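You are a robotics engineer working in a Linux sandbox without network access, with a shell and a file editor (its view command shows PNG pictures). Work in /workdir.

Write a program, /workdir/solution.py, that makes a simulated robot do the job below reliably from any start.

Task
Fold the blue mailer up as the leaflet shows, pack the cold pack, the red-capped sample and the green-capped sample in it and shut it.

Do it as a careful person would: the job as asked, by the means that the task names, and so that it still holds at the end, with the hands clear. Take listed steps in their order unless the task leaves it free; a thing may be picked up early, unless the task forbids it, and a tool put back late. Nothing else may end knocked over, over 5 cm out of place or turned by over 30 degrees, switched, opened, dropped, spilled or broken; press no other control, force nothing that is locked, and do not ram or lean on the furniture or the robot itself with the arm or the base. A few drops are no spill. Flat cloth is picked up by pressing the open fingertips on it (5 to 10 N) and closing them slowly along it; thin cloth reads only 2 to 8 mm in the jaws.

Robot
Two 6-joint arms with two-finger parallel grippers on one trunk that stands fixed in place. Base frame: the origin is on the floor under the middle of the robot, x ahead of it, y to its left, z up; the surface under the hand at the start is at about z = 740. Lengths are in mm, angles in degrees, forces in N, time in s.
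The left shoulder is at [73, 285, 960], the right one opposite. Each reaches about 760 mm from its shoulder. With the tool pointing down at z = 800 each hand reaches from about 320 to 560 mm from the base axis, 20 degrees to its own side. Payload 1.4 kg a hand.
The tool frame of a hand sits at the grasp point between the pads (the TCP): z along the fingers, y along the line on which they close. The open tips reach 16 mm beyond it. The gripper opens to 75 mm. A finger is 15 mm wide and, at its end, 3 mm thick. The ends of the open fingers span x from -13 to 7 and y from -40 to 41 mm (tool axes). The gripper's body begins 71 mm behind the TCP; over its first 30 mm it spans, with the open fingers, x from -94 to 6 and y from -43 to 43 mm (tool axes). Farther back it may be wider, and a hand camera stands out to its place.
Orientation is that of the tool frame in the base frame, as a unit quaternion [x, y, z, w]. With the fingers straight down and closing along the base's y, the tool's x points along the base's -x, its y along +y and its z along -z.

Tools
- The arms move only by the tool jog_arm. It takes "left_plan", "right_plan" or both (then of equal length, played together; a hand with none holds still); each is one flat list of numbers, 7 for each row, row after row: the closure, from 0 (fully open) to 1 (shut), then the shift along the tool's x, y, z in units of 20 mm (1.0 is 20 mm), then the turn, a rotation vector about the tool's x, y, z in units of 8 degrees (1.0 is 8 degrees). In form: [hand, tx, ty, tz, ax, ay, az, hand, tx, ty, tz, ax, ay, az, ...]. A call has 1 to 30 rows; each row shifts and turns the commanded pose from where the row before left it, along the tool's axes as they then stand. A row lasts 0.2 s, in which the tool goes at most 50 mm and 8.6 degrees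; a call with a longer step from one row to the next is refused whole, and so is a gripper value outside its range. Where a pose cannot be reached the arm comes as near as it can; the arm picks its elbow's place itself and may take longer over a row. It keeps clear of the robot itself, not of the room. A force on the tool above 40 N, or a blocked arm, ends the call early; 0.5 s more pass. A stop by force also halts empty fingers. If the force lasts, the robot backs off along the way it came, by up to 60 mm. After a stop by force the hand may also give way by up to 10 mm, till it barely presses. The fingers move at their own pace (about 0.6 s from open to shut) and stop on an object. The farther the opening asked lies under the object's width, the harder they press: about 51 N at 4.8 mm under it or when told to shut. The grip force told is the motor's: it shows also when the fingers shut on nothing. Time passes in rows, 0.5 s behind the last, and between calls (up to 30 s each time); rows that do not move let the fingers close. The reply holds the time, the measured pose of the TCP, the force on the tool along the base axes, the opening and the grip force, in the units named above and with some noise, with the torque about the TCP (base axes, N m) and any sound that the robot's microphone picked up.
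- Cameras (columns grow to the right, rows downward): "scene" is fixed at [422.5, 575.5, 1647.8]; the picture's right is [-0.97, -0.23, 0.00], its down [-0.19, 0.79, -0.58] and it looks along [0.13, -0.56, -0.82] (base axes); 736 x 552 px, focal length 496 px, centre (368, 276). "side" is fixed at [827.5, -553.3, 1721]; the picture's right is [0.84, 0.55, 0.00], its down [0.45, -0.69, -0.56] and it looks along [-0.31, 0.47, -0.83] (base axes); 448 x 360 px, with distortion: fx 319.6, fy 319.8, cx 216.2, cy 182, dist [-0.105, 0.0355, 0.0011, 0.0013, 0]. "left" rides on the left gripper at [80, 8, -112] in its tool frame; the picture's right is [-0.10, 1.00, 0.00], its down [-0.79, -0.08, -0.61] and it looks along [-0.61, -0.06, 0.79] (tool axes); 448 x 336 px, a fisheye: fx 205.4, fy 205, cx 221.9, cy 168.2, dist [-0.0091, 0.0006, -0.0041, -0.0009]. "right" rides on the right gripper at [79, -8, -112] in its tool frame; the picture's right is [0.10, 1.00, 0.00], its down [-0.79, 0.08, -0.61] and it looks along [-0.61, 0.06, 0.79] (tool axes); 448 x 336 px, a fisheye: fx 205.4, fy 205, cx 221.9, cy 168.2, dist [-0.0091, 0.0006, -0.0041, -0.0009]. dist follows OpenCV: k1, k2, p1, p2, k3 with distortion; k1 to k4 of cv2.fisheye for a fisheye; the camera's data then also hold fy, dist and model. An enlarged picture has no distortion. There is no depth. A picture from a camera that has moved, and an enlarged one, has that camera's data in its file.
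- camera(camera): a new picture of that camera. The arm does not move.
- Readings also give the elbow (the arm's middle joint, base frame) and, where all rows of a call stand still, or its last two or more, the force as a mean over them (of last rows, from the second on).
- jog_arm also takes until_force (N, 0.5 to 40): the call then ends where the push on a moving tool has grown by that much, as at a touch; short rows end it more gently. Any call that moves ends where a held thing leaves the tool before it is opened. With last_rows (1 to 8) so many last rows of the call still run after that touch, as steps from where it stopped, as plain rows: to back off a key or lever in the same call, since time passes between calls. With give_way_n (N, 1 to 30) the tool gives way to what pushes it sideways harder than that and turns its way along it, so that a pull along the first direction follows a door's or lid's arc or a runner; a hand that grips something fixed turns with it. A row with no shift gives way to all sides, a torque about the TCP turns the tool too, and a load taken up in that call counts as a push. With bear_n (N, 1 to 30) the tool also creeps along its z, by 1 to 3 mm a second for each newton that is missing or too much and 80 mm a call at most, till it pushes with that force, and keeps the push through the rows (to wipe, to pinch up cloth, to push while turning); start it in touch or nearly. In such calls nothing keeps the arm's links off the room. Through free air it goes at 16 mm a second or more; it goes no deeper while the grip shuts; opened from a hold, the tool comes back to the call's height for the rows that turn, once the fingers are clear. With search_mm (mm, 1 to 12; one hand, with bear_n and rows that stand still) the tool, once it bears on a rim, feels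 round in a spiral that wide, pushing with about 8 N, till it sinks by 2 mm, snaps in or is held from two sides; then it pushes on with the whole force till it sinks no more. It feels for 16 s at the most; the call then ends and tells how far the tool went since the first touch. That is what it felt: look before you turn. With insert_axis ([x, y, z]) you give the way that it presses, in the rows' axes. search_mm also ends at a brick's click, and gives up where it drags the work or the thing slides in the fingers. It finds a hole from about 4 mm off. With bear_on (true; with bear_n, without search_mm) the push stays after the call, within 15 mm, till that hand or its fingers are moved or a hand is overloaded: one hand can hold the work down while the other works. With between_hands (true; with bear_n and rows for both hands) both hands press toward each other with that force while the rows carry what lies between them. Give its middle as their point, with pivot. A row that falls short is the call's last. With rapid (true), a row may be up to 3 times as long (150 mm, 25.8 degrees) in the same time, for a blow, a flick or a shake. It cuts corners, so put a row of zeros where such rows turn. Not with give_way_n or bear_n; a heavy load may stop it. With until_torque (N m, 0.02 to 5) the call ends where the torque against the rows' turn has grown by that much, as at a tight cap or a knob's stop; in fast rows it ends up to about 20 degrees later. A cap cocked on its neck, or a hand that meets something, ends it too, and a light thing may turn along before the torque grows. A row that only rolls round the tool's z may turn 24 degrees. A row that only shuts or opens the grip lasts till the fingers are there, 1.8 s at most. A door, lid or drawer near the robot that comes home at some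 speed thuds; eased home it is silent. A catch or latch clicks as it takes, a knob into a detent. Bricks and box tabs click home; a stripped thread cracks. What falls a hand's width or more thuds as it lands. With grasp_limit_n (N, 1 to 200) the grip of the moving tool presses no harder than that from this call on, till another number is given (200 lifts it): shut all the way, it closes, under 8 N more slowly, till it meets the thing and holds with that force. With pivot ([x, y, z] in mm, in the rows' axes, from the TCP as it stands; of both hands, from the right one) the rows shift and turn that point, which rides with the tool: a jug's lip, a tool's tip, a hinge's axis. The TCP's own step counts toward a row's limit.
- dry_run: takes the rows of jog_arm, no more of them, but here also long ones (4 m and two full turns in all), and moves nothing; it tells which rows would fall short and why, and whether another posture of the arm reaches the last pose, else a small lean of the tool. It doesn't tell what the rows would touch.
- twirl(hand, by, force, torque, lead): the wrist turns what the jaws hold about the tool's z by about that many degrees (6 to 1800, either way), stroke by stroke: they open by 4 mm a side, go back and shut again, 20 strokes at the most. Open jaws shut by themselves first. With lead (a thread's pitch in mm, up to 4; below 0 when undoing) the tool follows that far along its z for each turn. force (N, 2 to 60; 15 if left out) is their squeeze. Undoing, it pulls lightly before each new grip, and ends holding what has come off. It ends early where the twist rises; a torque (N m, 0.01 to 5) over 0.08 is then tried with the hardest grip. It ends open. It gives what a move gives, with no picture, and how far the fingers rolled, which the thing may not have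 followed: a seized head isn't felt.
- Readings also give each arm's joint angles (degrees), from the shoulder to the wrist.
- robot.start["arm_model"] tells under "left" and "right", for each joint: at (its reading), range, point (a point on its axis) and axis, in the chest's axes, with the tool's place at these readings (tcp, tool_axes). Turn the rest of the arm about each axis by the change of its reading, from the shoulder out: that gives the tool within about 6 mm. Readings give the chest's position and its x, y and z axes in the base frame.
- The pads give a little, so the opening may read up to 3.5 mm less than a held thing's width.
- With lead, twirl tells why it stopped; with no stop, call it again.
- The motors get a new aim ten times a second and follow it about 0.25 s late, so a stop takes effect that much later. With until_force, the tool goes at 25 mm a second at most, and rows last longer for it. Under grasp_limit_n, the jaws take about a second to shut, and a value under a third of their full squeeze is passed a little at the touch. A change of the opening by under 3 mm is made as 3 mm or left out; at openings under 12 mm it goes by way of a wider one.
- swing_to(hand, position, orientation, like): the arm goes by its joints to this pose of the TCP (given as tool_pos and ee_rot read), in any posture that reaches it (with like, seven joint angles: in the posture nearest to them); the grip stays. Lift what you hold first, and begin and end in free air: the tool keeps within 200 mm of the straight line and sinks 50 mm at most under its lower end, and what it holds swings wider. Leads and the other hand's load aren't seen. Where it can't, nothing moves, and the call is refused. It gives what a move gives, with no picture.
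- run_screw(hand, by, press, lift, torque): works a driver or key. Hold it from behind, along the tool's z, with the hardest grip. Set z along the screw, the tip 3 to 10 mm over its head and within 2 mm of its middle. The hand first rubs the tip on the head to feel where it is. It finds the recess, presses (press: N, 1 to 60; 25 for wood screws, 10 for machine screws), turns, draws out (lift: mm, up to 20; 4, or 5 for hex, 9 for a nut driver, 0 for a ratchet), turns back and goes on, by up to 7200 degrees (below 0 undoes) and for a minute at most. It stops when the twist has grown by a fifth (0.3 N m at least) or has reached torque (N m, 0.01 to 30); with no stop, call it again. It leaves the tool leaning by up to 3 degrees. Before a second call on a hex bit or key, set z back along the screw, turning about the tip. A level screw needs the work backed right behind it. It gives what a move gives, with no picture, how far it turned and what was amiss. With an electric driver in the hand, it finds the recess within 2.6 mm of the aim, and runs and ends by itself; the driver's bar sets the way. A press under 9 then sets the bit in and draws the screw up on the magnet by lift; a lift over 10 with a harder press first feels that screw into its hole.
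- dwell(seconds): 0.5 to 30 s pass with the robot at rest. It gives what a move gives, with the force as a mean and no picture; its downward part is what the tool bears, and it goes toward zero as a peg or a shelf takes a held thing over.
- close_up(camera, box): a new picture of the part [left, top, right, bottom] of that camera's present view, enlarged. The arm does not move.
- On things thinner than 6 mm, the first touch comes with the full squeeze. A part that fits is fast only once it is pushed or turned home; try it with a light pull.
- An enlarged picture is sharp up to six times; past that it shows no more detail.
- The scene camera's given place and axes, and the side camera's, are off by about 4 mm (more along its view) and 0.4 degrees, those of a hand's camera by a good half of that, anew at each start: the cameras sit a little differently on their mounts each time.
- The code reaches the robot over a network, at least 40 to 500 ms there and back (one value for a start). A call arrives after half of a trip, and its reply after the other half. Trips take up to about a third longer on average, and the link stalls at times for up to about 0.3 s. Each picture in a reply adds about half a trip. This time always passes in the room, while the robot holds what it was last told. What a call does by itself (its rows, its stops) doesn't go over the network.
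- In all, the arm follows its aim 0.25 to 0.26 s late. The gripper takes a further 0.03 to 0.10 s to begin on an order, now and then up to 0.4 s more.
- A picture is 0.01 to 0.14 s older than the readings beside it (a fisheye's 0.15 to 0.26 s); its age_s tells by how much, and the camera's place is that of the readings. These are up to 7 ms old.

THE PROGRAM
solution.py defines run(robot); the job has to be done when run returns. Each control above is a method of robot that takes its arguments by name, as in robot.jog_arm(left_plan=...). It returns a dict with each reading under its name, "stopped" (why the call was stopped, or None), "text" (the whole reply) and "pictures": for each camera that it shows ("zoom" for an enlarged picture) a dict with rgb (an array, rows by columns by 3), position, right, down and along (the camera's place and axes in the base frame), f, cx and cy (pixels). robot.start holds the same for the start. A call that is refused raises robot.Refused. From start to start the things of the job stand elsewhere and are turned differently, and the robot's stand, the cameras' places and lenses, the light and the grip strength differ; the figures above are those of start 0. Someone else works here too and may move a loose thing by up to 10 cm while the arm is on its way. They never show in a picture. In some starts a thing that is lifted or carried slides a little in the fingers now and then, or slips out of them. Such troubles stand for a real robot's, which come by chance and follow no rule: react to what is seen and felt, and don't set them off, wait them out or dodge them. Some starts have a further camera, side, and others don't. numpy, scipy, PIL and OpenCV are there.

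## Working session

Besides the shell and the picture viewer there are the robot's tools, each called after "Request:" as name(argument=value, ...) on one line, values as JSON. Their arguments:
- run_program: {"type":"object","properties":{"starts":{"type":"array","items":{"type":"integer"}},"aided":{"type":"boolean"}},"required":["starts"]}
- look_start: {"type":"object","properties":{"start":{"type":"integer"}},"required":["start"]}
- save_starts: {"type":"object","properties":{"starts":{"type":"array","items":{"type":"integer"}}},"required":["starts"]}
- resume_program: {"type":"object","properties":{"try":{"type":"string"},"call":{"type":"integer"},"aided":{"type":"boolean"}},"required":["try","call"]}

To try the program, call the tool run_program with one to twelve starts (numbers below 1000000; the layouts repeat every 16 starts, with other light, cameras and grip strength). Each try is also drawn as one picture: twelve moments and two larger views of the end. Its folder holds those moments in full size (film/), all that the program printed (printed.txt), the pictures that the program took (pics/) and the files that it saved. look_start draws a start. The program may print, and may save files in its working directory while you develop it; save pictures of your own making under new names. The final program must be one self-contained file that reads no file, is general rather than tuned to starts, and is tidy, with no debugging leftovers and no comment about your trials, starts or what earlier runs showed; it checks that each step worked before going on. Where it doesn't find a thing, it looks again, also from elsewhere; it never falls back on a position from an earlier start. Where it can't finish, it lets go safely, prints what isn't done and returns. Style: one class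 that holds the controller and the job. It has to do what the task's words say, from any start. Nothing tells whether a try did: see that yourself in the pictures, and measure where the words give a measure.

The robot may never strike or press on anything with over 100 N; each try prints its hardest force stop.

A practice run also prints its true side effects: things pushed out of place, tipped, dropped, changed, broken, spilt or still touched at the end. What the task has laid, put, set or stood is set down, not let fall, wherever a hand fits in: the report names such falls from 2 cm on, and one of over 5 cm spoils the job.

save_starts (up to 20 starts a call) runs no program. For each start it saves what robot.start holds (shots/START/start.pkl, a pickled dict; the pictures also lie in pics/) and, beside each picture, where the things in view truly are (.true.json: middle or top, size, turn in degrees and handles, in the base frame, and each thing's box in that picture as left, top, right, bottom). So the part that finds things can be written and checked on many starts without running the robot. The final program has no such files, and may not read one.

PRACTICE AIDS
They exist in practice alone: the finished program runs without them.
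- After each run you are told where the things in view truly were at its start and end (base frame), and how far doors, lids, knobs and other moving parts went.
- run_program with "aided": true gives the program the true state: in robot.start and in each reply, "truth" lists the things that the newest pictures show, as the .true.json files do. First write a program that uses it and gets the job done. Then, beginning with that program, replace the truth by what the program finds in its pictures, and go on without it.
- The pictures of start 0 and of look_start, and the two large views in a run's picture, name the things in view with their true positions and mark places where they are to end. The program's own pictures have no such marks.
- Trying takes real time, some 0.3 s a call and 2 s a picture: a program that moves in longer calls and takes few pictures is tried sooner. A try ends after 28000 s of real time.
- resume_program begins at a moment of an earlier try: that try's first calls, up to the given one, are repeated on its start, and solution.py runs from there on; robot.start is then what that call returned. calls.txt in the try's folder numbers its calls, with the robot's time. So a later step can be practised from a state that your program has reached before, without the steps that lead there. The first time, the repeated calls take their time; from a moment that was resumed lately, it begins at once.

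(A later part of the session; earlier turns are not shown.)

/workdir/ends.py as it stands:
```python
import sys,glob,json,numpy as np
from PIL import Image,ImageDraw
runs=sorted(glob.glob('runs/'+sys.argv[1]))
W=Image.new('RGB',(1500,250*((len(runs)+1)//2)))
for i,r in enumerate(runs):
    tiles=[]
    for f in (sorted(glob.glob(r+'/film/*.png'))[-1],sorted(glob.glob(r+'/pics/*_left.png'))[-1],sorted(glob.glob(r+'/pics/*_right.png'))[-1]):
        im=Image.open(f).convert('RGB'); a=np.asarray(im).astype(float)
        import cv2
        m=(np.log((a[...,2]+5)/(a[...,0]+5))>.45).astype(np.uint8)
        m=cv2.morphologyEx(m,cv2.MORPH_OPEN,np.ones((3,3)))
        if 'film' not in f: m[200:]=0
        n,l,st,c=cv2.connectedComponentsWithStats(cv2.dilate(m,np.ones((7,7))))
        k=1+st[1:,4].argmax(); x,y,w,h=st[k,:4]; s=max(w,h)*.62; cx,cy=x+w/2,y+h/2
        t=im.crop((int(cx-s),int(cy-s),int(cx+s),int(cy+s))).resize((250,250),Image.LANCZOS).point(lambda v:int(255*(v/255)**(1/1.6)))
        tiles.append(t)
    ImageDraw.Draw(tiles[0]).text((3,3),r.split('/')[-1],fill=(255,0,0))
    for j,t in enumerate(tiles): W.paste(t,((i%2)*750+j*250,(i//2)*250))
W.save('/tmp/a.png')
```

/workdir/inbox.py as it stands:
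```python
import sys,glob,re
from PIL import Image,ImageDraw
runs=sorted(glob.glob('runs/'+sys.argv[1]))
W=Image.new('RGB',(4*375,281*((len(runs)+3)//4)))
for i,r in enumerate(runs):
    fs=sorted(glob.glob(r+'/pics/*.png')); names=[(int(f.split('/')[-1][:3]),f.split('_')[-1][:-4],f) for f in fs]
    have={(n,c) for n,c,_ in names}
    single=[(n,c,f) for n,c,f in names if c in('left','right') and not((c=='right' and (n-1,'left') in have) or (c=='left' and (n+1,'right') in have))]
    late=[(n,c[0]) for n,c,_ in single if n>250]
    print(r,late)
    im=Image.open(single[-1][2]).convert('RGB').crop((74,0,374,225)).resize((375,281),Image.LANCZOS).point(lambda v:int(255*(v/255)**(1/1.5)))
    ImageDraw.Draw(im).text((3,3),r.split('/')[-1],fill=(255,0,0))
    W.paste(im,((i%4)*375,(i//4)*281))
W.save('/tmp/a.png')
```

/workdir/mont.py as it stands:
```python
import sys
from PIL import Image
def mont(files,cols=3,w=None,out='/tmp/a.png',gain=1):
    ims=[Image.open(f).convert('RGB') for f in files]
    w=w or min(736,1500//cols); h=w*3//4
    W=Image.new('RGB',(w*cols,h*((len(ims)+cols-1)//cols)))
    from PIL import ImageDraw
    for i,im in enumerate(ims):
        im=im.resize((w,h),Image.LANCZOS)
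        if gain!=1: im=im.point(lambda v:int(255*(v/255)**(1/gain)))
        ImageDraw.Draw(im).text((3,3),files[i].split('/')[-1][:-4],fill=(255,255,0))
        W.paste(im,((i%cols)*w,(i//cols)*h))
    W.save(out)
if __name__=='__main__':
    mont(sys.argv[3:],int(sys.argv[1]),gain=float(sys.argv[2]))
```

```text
truly, at the end (base frame, mm): blue mailer middle [458.0, -31.0, 741.0], turned -88.0 degrees; cold pack middle [457.0, 24.0, 751.0], turned -178.0 degrees; blue mailer inside top [462.0, -31.0, 743.0], turned -88.0 degrees; red-capped sample middle [458.0, -88.0, 751.0], turned -177.0 degrees; green-capped sample middle [452.0, -37.0, 751.0], turned -177.0 degrees; blue mailer right wall top middle [460.0, -126.0, 815.0], turned to 89.0 degrees (shut 90.0, open 0.0); blue mailer left wall top middle [455.0, 64.0, 815.0], turned to 88.4 degrees (shut 90.0, open 0.0); blue mailer right outer wall middle [461.0, -129.0, 778.0], turned to 89.6 degrees (shut 90.0, open 0.0); blue mailer left outer wall middle [455.0, 68.0, 778.0], turned to 89.7 degrees (shut 90.0, open 0.0); blue mailer right front ear middle [426.0, -127.0, 777.0], turned to 89.5 degrees (shut 90.0, open 0.0); blue mailer right inner wall middle [460.0, -122.0, 779.0], turned to 90.5 degrees (shut 90.0, open 0.0); blue mailer left inner wall middle [455.0, 61.0, 779.0], turned to 92.0 degrees (shut 90.0, open 0.0); blue mailer right lid wing middle [462.0, -118.0, 785.0], turned to 89.2 degrees (shut 90.0, open 0.0); blue mailer left lid wing middle [457.0, 57.0, 785.0], turned to 88.2 degrees (shut 90.0, open 0.0); blue mailer left back ear middle [489.0, 65.0, 776.0], turned to 89.6 degrees (shut 90.0, open 0.0); blue mailer left front ear middle [421.0, 63.0, 777.0], turned to 89.6 degrees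 (shut 90.0, open 0.0)
truly, parts that move: blue mailer right inner wall turns from 90 (shut) to 0 (open) degrees: 0 at the start, -2.2 to 109.9 on the way, 90.5 at the end; blue mailer left front ear turns from 90 (shut) to 0 (open) degrees: -0 at the start, -23.9 to 158.2 on the way, 89.6 at the end; blue mailer right wall top turns from 90 (shut) to 0 (open) degrees: 0 at the start, -1 to 99.3 on the way, 89 at the end; blue mailer front wall turns from 90 (shut) to 0 (open) degrees: 0 at the start, 0 to 145.3 on the way, 89.4 at the end; blue mailer left outer wall turns from 90 (shut) to 0 (open) degrees: 0 at the start, 0 to 90.4 on the way, 89.7 at the end; blue mailer right outer wall turns from 90 (shut) to 0 (open) degrees: 0 at the start, 0 to 90.3 on the way, 89.6 at the end; blue mailer left wall top turns from 90 (shut) to 0 (open) degrees: 0 at the start, -0.3 to 91 on the way, 88.4 at the end; blue mailer right front ear turns from 90 (shut) to 0 (open) degrees: -0 at the start, -26.5 to 159.9 on the way, 89.5 at the end
The mailer is folded, packed and shut.

start 123460: the program ran to its end; ended at 983 s after 475 calls; force stops 0; side effects: none; picture: runs/121_start123460/film.png
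truly, at the start (base frame, mm): blue mailer middle [438.0, 98.0, 741.0], turned -90.0 degrees; cold pack middle [470.0, 573.0, 748.0], turned 3.0 degrees; blue mailer inside top [442.0, 98.0, 743.0], turned -90.0 degrees; red-capped sample middle [392.0, -252.0, 748.0], turned -91.0 degrees; green-capped sample middle [559.0, -270.0, 748.0], turned -56.0 degrees; blue mailer left front ear middle [341.0, 221.0, 741.0], turned to -0.0 degrees (shut 90.0, open 0.0); blue mailer right front ear middle [341.0, -24.0, 741.0], turned to -0.0 degrees (shut 90.0, open 0.0); blue mailer left outer wall middle [438.0, 233.0, 741.0], turned to 0.0 degrees (shut 90.0, open 0.0); blue mailer left wall top middle [438.0, 273.0, 741.0], turned to 0.0 degrees (shut 90.0, open 0.0); blue mailer left inner wall middle [438.0, 313.0, 741.0], turned to 0.0 degrees (shut 90.0, open 0.0); blue mailer front wall middle [340.0, 99.0, 741.0], turned to 0.0 degrees (shut 90.0, open 0.0); blue mailer right wall top middle [438.0, -76.0, 741.0], turned to 0.0 degrees (shut 90.0, open 0.0); blue mailer right inner wall middle [438.0, -116.0, 741.0], turned to 0.0 degrees (shut 90.0, open 0.0); blue mailer right outer wall middle [438.0, -37.0, 741.0], turned to 0.0 degrees (shut 90.0, open 0.0); blue mailer left back ear middle [535.0, 221.0, 741.0], turned to 0.0 degrees (shut 90.0, open 0.0); blue mailer back wall middle [536.0, 98.0, 741.0], turned to -0.0 degrees (shut 90.0, open 0.0)
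truly, at the end (base frame, mm): blue mailer middle [458.0, -15.0, 741.0], turned -88.0 degrees; cold pack middle [457.0, 40.0, 751.0], turned 1.0 degrees; blue mailer inside top [462.0, -15.0, 743.0], turned -88.0 degrees; red-capped sample middle [462.0, -76.0, 751.0], turned -176.0 degrees; green-capped sample middle [457.0, -21.0, 751.0], turned 3.0 degrees; blue mailer right wall top middle [462.0, -110.0, 815.0], turned to 86.7 degrees (shut 90.0, open 0.0); blue mailer left wall top middle [455.0, 80.0, 814.0], turned to 92.7 degrees (shut 90.0, open 0.0); blue mailer right outer wall middle [462.0, -113.0, 778.0], turned to 89.7 degrees (shut 90.0, open 0.0); blue mailer left outer wall middle [455.0, 83.0, 778.0], turned to 89.7 degrees (shut 90.0, open 0.0); blue mailer right front ear middle [427.0, -111.0, 777.0], turned to 89.6 degrees (shut 90.0, open 0.0); blue mailer right inner wall middle [461.0, -107.0, 779.0], turned to 93.2 degrees (shut 90.0, open 0.0); blue mailer right lid wing middle [463.0, -103.0, 785.0], turned to 88.6 degrees (shut 90.0, open 0.0); blue mailer right back ear middle [495.0, -109.0, 776.0], turned to 89.6 degrees (shut 90.0, open 0.0); blue mailer left front ear middle [421.0, 79.0, 777.0], turned to 89.6 degrees (shut 90.0, open 0.0); blue mailer left inner wall middle [455.0, 77.0, 778.0], turned to 87.5 degrees (shut 90.0, open 0.0); blue mailer left lid wing middle [457.0, 73.0, 785.0], turned to 88.4 degrees (shut 90.0, open 0.0)
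truly, parts that move: blue mailer left front ear turns from 90 (shut) to 0 (open) degrees: -0 at the start, -28 to 151.2 on the way, 89.6 at the end; blue mailer right front ear turns from 90 (shut) to 0 (open) degrees: -0 at the start, -26.3 to 162.9 on the way, 89.6 at the end; blue mailer left outer wall turns from 90 (shut) to 0 (open) degrees: 0 at the start, 0 to 90.3 on the way, 89.7 at the end; blue mailer left wall top turns from 90 (shut) to 0 (open) degrees: 0 at the start, -0.5 to 99.5 on the way, 92.7 at the end; blue mailer left inner wall turns from 90 (shut) to 0 (open) degrees: 0 at the start, -2.1 to 111.1 on the way, 87.5 at the end; blue mailer front wall turns from 90 (shut) to 0 (open) degrees: 0 at the start, 0 to 146.1 on the way, 89.4 at the end; blue mailer right wall top turns from 90 (shut) to 0 (open) degrees: 0 at the start, 0 to 91.3 on the way, 86.7 at the end; blue mailer right inner wall turns from 90 (shut) to 0 (open) degrees: 0 at the start, -3.9 to 133.7 on the way, 93.2 at the end
The mailer is folded, packed and shut.
```

```bash
cd /workdir; python3 ends.py '121_*' && cp /tmp/a.png /tmp/ends.png && sed -i 's/(n-1,.left.) in have)/((n-1,"left") in have or (n-2,"left") in have and n>single_end))/; s/^    have=/    single_end=names[-1][0]-85; have=/' inbox.py && python3 inbox.py '121_*'; cmp solution.py mailer.py && cmp solution.py runs/121_start312/solution.py && echo same
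```

```text
runs/121_start1000 [(391, 'l'), (393, 'l'), (412, 'l'), (417, 'r'), (419, 'r'), (432, 'r'), (434, 'r'), (439, 'r'), (441, 'r'), (460, 'r'), (464, 'r'), (467, 'r'), (485, 'r')]
runs/121_start1001 [(400, 'l'), (402, 'l'), (421, 'l'), (426, 'r'), (428, 'r'), (448, 'r'), (452, 'r'), (454, 'r'), (473, 'r')]
runs/121_start1002 [(400, 'l'), (402, 'l'), (421, 'l'), (426, 'r'), (429, 'r'), (439, 'r'), (441, 'r'), (455, 'r'), (457, 'r'), (461, 'r'), (463, 'r'), (483, 'r'), (487, 'r'), (489, 'r'), (508, 'r')]
runs/121_start1003 [(390, 'l'), (392, 'l'), (410, 'l'), (416, 'r'), (418, 'r'), (437, 'r'), (442, 'r'), (444, 'r'), (463, 'r')]
runs/121_start123460 [(380, 'l'), (382, 'l'), (401, 'l'), (406, 'r'), (409, 'r'), (428, 'r'), (433, 'r'), (435, 'r'), (453, 'r')]
runs/121_start312 [(380, 'l'), (382, 'l'), (401, 'l'), (406, 'r'), (408, 'r'), (428, 'r'), (432, 'r'), (435, 'r'), (453, 'r')]
runs/121_start313 [(251, 'l'), (253, 'r'), (377, 'l'), (379, 'l'), (398, 'l'), (403, 'r'), (405, 'r'), (425, 'r'), (429, 'r'), (431, 'r'), (450, 'r')]
runs/121_start314 [(393, 'l'), (395, 'l'), (414, 'l'), (419, 'r'), (421, 'r'), (431, 'r'), (433, 'r'), (453, 'r'), (457, 'r'), (459, 'r'), (473, 'r'), (475, 'r'), (479, 'r'), (482, 'r'), (501, 'r')]
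runs/121_start315 [(376, 'l'), (378, 'l'), (392, 'l'), (394, 'l'), (398, 'l'), (400, 'l'), (419, 'l'), (424, 'r'), (426, 'r'), (446, 'r'), (450, 'r'), (452, 'r'), (471, 'r')]
runs/121_start4013 [(373, 'l'), (375, 'l'), (382, 'l'), (384, 'r'), (395, 'l'), (400, 'r'), (402, 'r'), (412, 'r'), (414, 'r'), (432, 'r'), (433, 'l'), (435, 'r'), (437, 'r'), (439, 'r'), (459, 'r')]
runs/121_start5007 [(399, 'l'), (401, 'l'), (420, 'l'), (425, 'r'), (427, 'r'), (446, 'r'), (450, 'r'), (452, 'r'), (471, 'r')]
runs/121_start70002 [(383, 'l'), (385, 'l'), (394, 'l'), (396, 'l'), (407, 'l'), (409, 'l'), (428, 'l'), (433, 'r'), (435, 'r'), (446, 'r'), (448, 'r'), (467, 'r'), (472, 'r'), (474, 'r'), (492, 'r')]
same
```

View /tmp/ends.png

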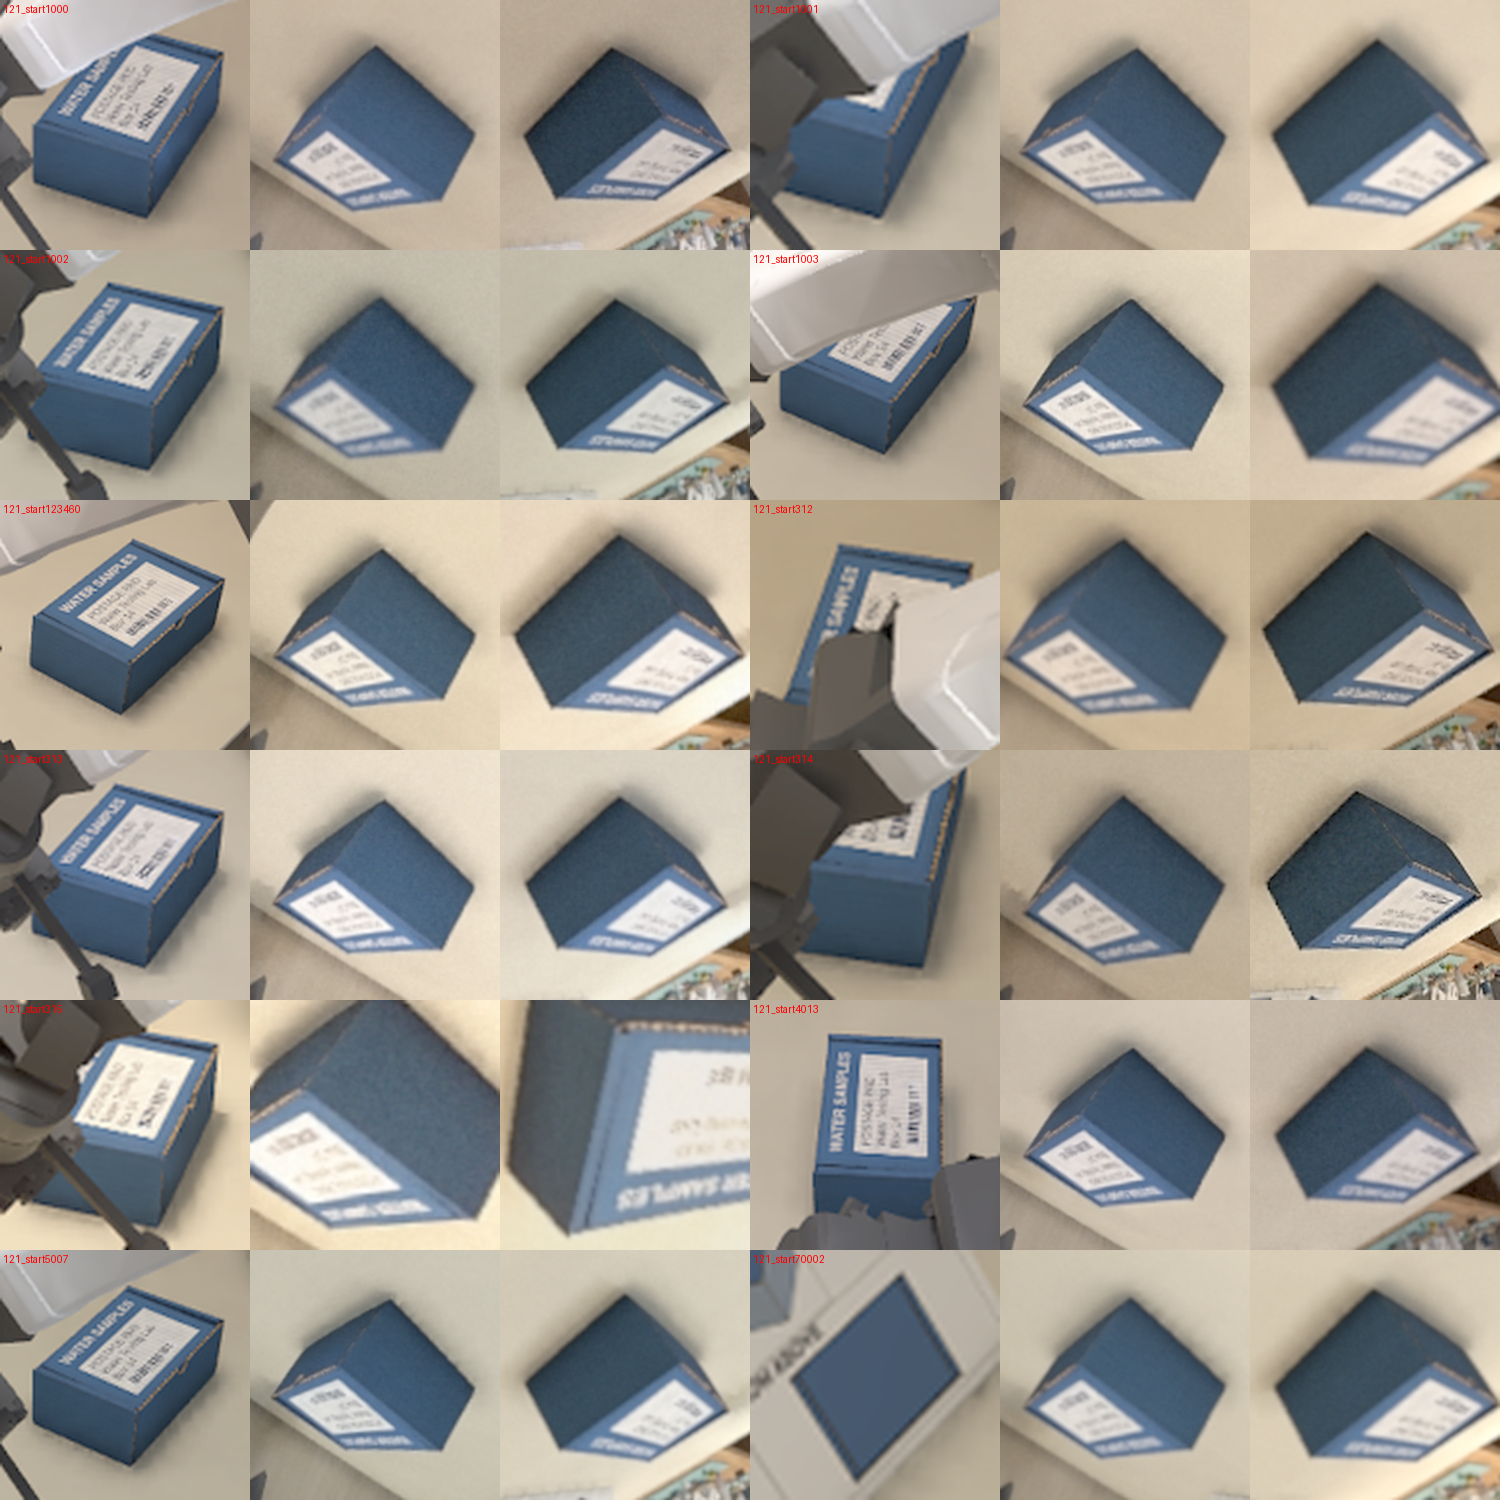

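View /tmp/a.png

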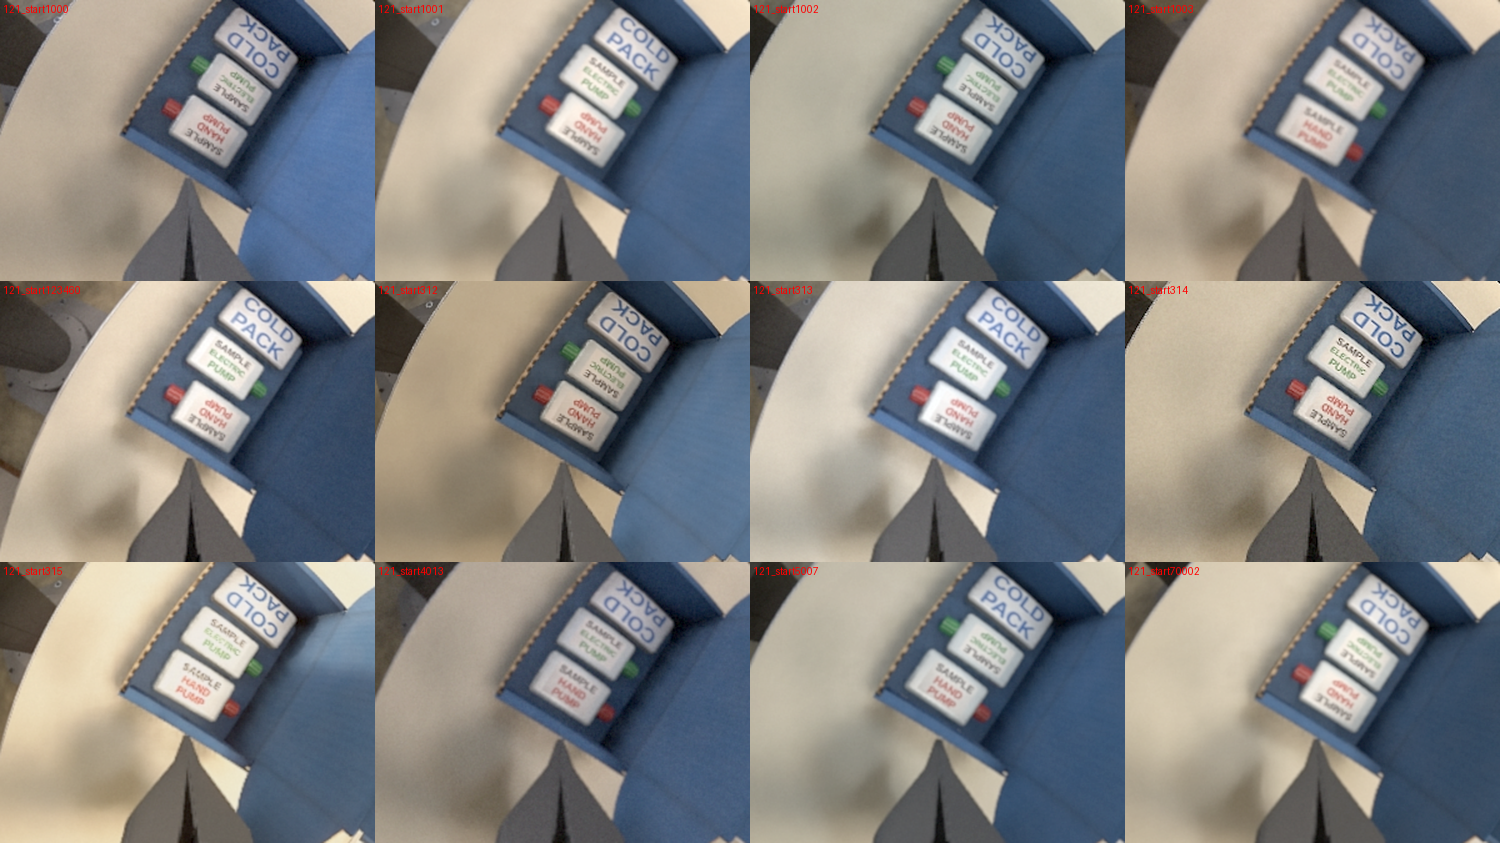

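```bash
cd /workdir && P=runs/121_start; sed -i 's/files\[i\].split(.\/.)\[-1\]\[:-4\]/files[i][5:-4].replace("\/pics","")/' mont.py; python3 mont.py 5 1.2 ${P}1000/pics/{417,419,427,432,439}_right.png ${P}1002/pics/{439,441,450,455,461}_right.png ${P}314/pics/{457,459,468,473,479}_right.png ${P}315/pics/{376,378,386,392,398}_left.png ${P}70002/pics/{383,385,394,396,407}_left.png ${P}70002/pics/{435,446}_right.png ${P}4013/pics/{400,402,412}_right.png 2>&1 | tail -1; for s in 1000 1002 314 315 70002 4013; do echo $s $(ls ${P}$s/pics/*.png | sed 's/.*\///;s/.png//;s/_left/l/;s/_right/r/' | awk '$0+0>370 && $0+0<490' | tr '\n' ' '); done
```

```text
FileNotFoundError: [Errno 2] No such file or directory: 'runs/121_start1000/pics/427_right.png'
1000 385l 386r 387l 388r 391l 393l 400l 401r 412l 414l 415r 417r 419r 429l 430r 432r 434r 435l 436r 439r 441r 448l 449r 460r 461l 462r 464r 467r 474l 475r 485r 487l 488r
1002 395l 396r 397l 398r 400l 402l 410l 411r 421l 423l 424r 426r 429r 436l 437r 439r 441r 452l 453r 455r 457r 458l 459r 461r 463r 470l 471r 483r 484l 485r 487r 489r
314 388l 389r 390l 391r 393l 395l 402l 403r 414l 416l 417r 419r 421r 428l 429r 431r 433r 441l 442r 453r 454l 455r 457r 459r 470l 471r 473r 475r 476l 477r 479r 482r
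315 371l 372r 373l 374r 376l 378l 388l 389r 392l 394l 395l 396r 398l 400l 407l 408r 419l 421l 422r 424r 426r 433l 434r 446r 447l 448r 450r 452r 459l 460r 471r 473l 474r 477l 478r 483l 484r 487l 488r
70002 378l 379r 380l 381r 383l 385l 391l 392r 394l 396l 404l 405r 407l 409l 416l 417r 428l 430l 431r 433r 435r 442l 443r 446r 448r 456l 457r 467r 468l 469r 472r 474r 481l 482r
4013 371r 373l 375l 382l 384r 395l 397l 398r 400r 402r 409l 410r 412r 414r 421l 422r 432r 433l 435r 437r 439r 447l 448r 459r 461l 462r 465l 466r 471l 472r 475l 476r 483l 484r
```

```bash
cd /workdir && P=runs/121_start; python3 mont.py 5 1.2 ${P}1000/pics/{417,419,430,432,439}_right.png ${P}1002/pics/{439,441,453,455,461}_right.png ${P}314/pics/{457,459,471,473,479}_right.png ${P}315/pics/{376,378,388,392,398}_left.png ${P}70002/pics/{383,385,394,396,407}_left.png ${P}70002/pics/{435,446}_right.png ${P}4013/pics/{400,402,412}_right.png
```

```text
(no output)
```

View /tmp/a.png

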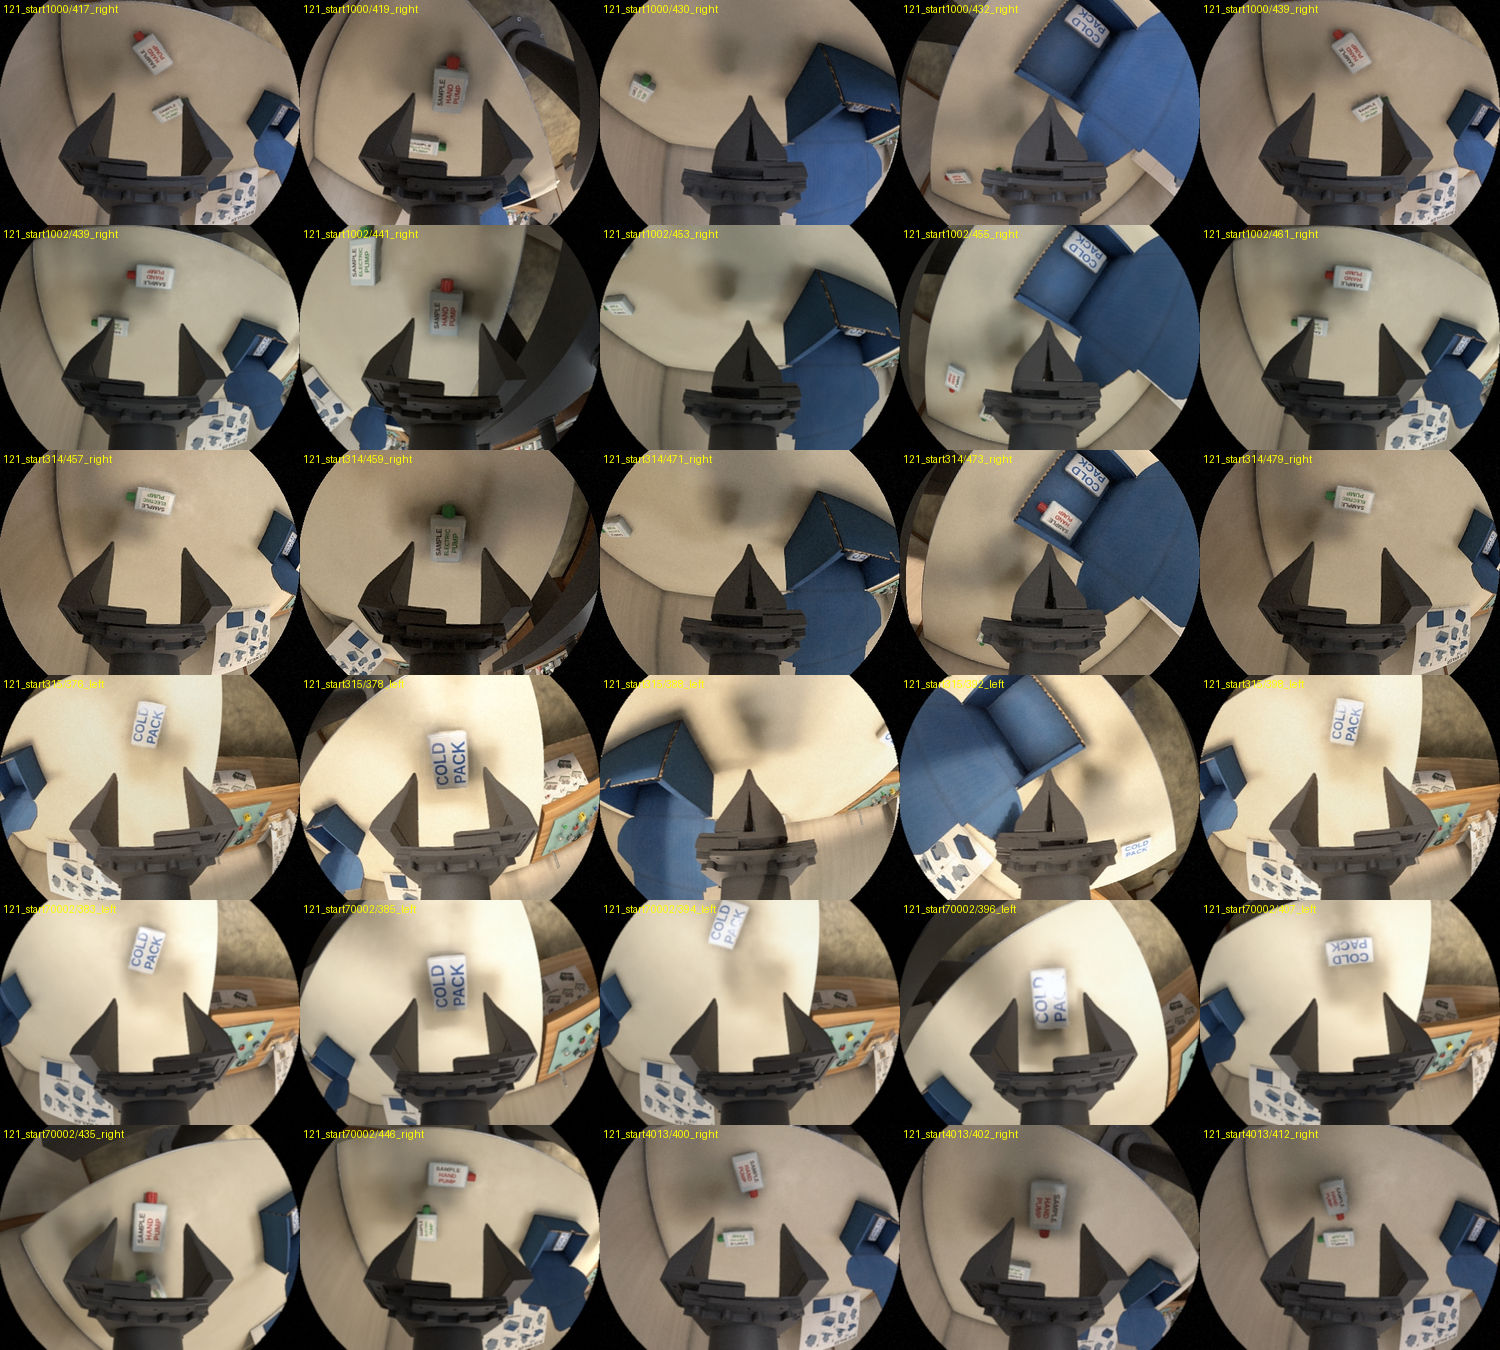

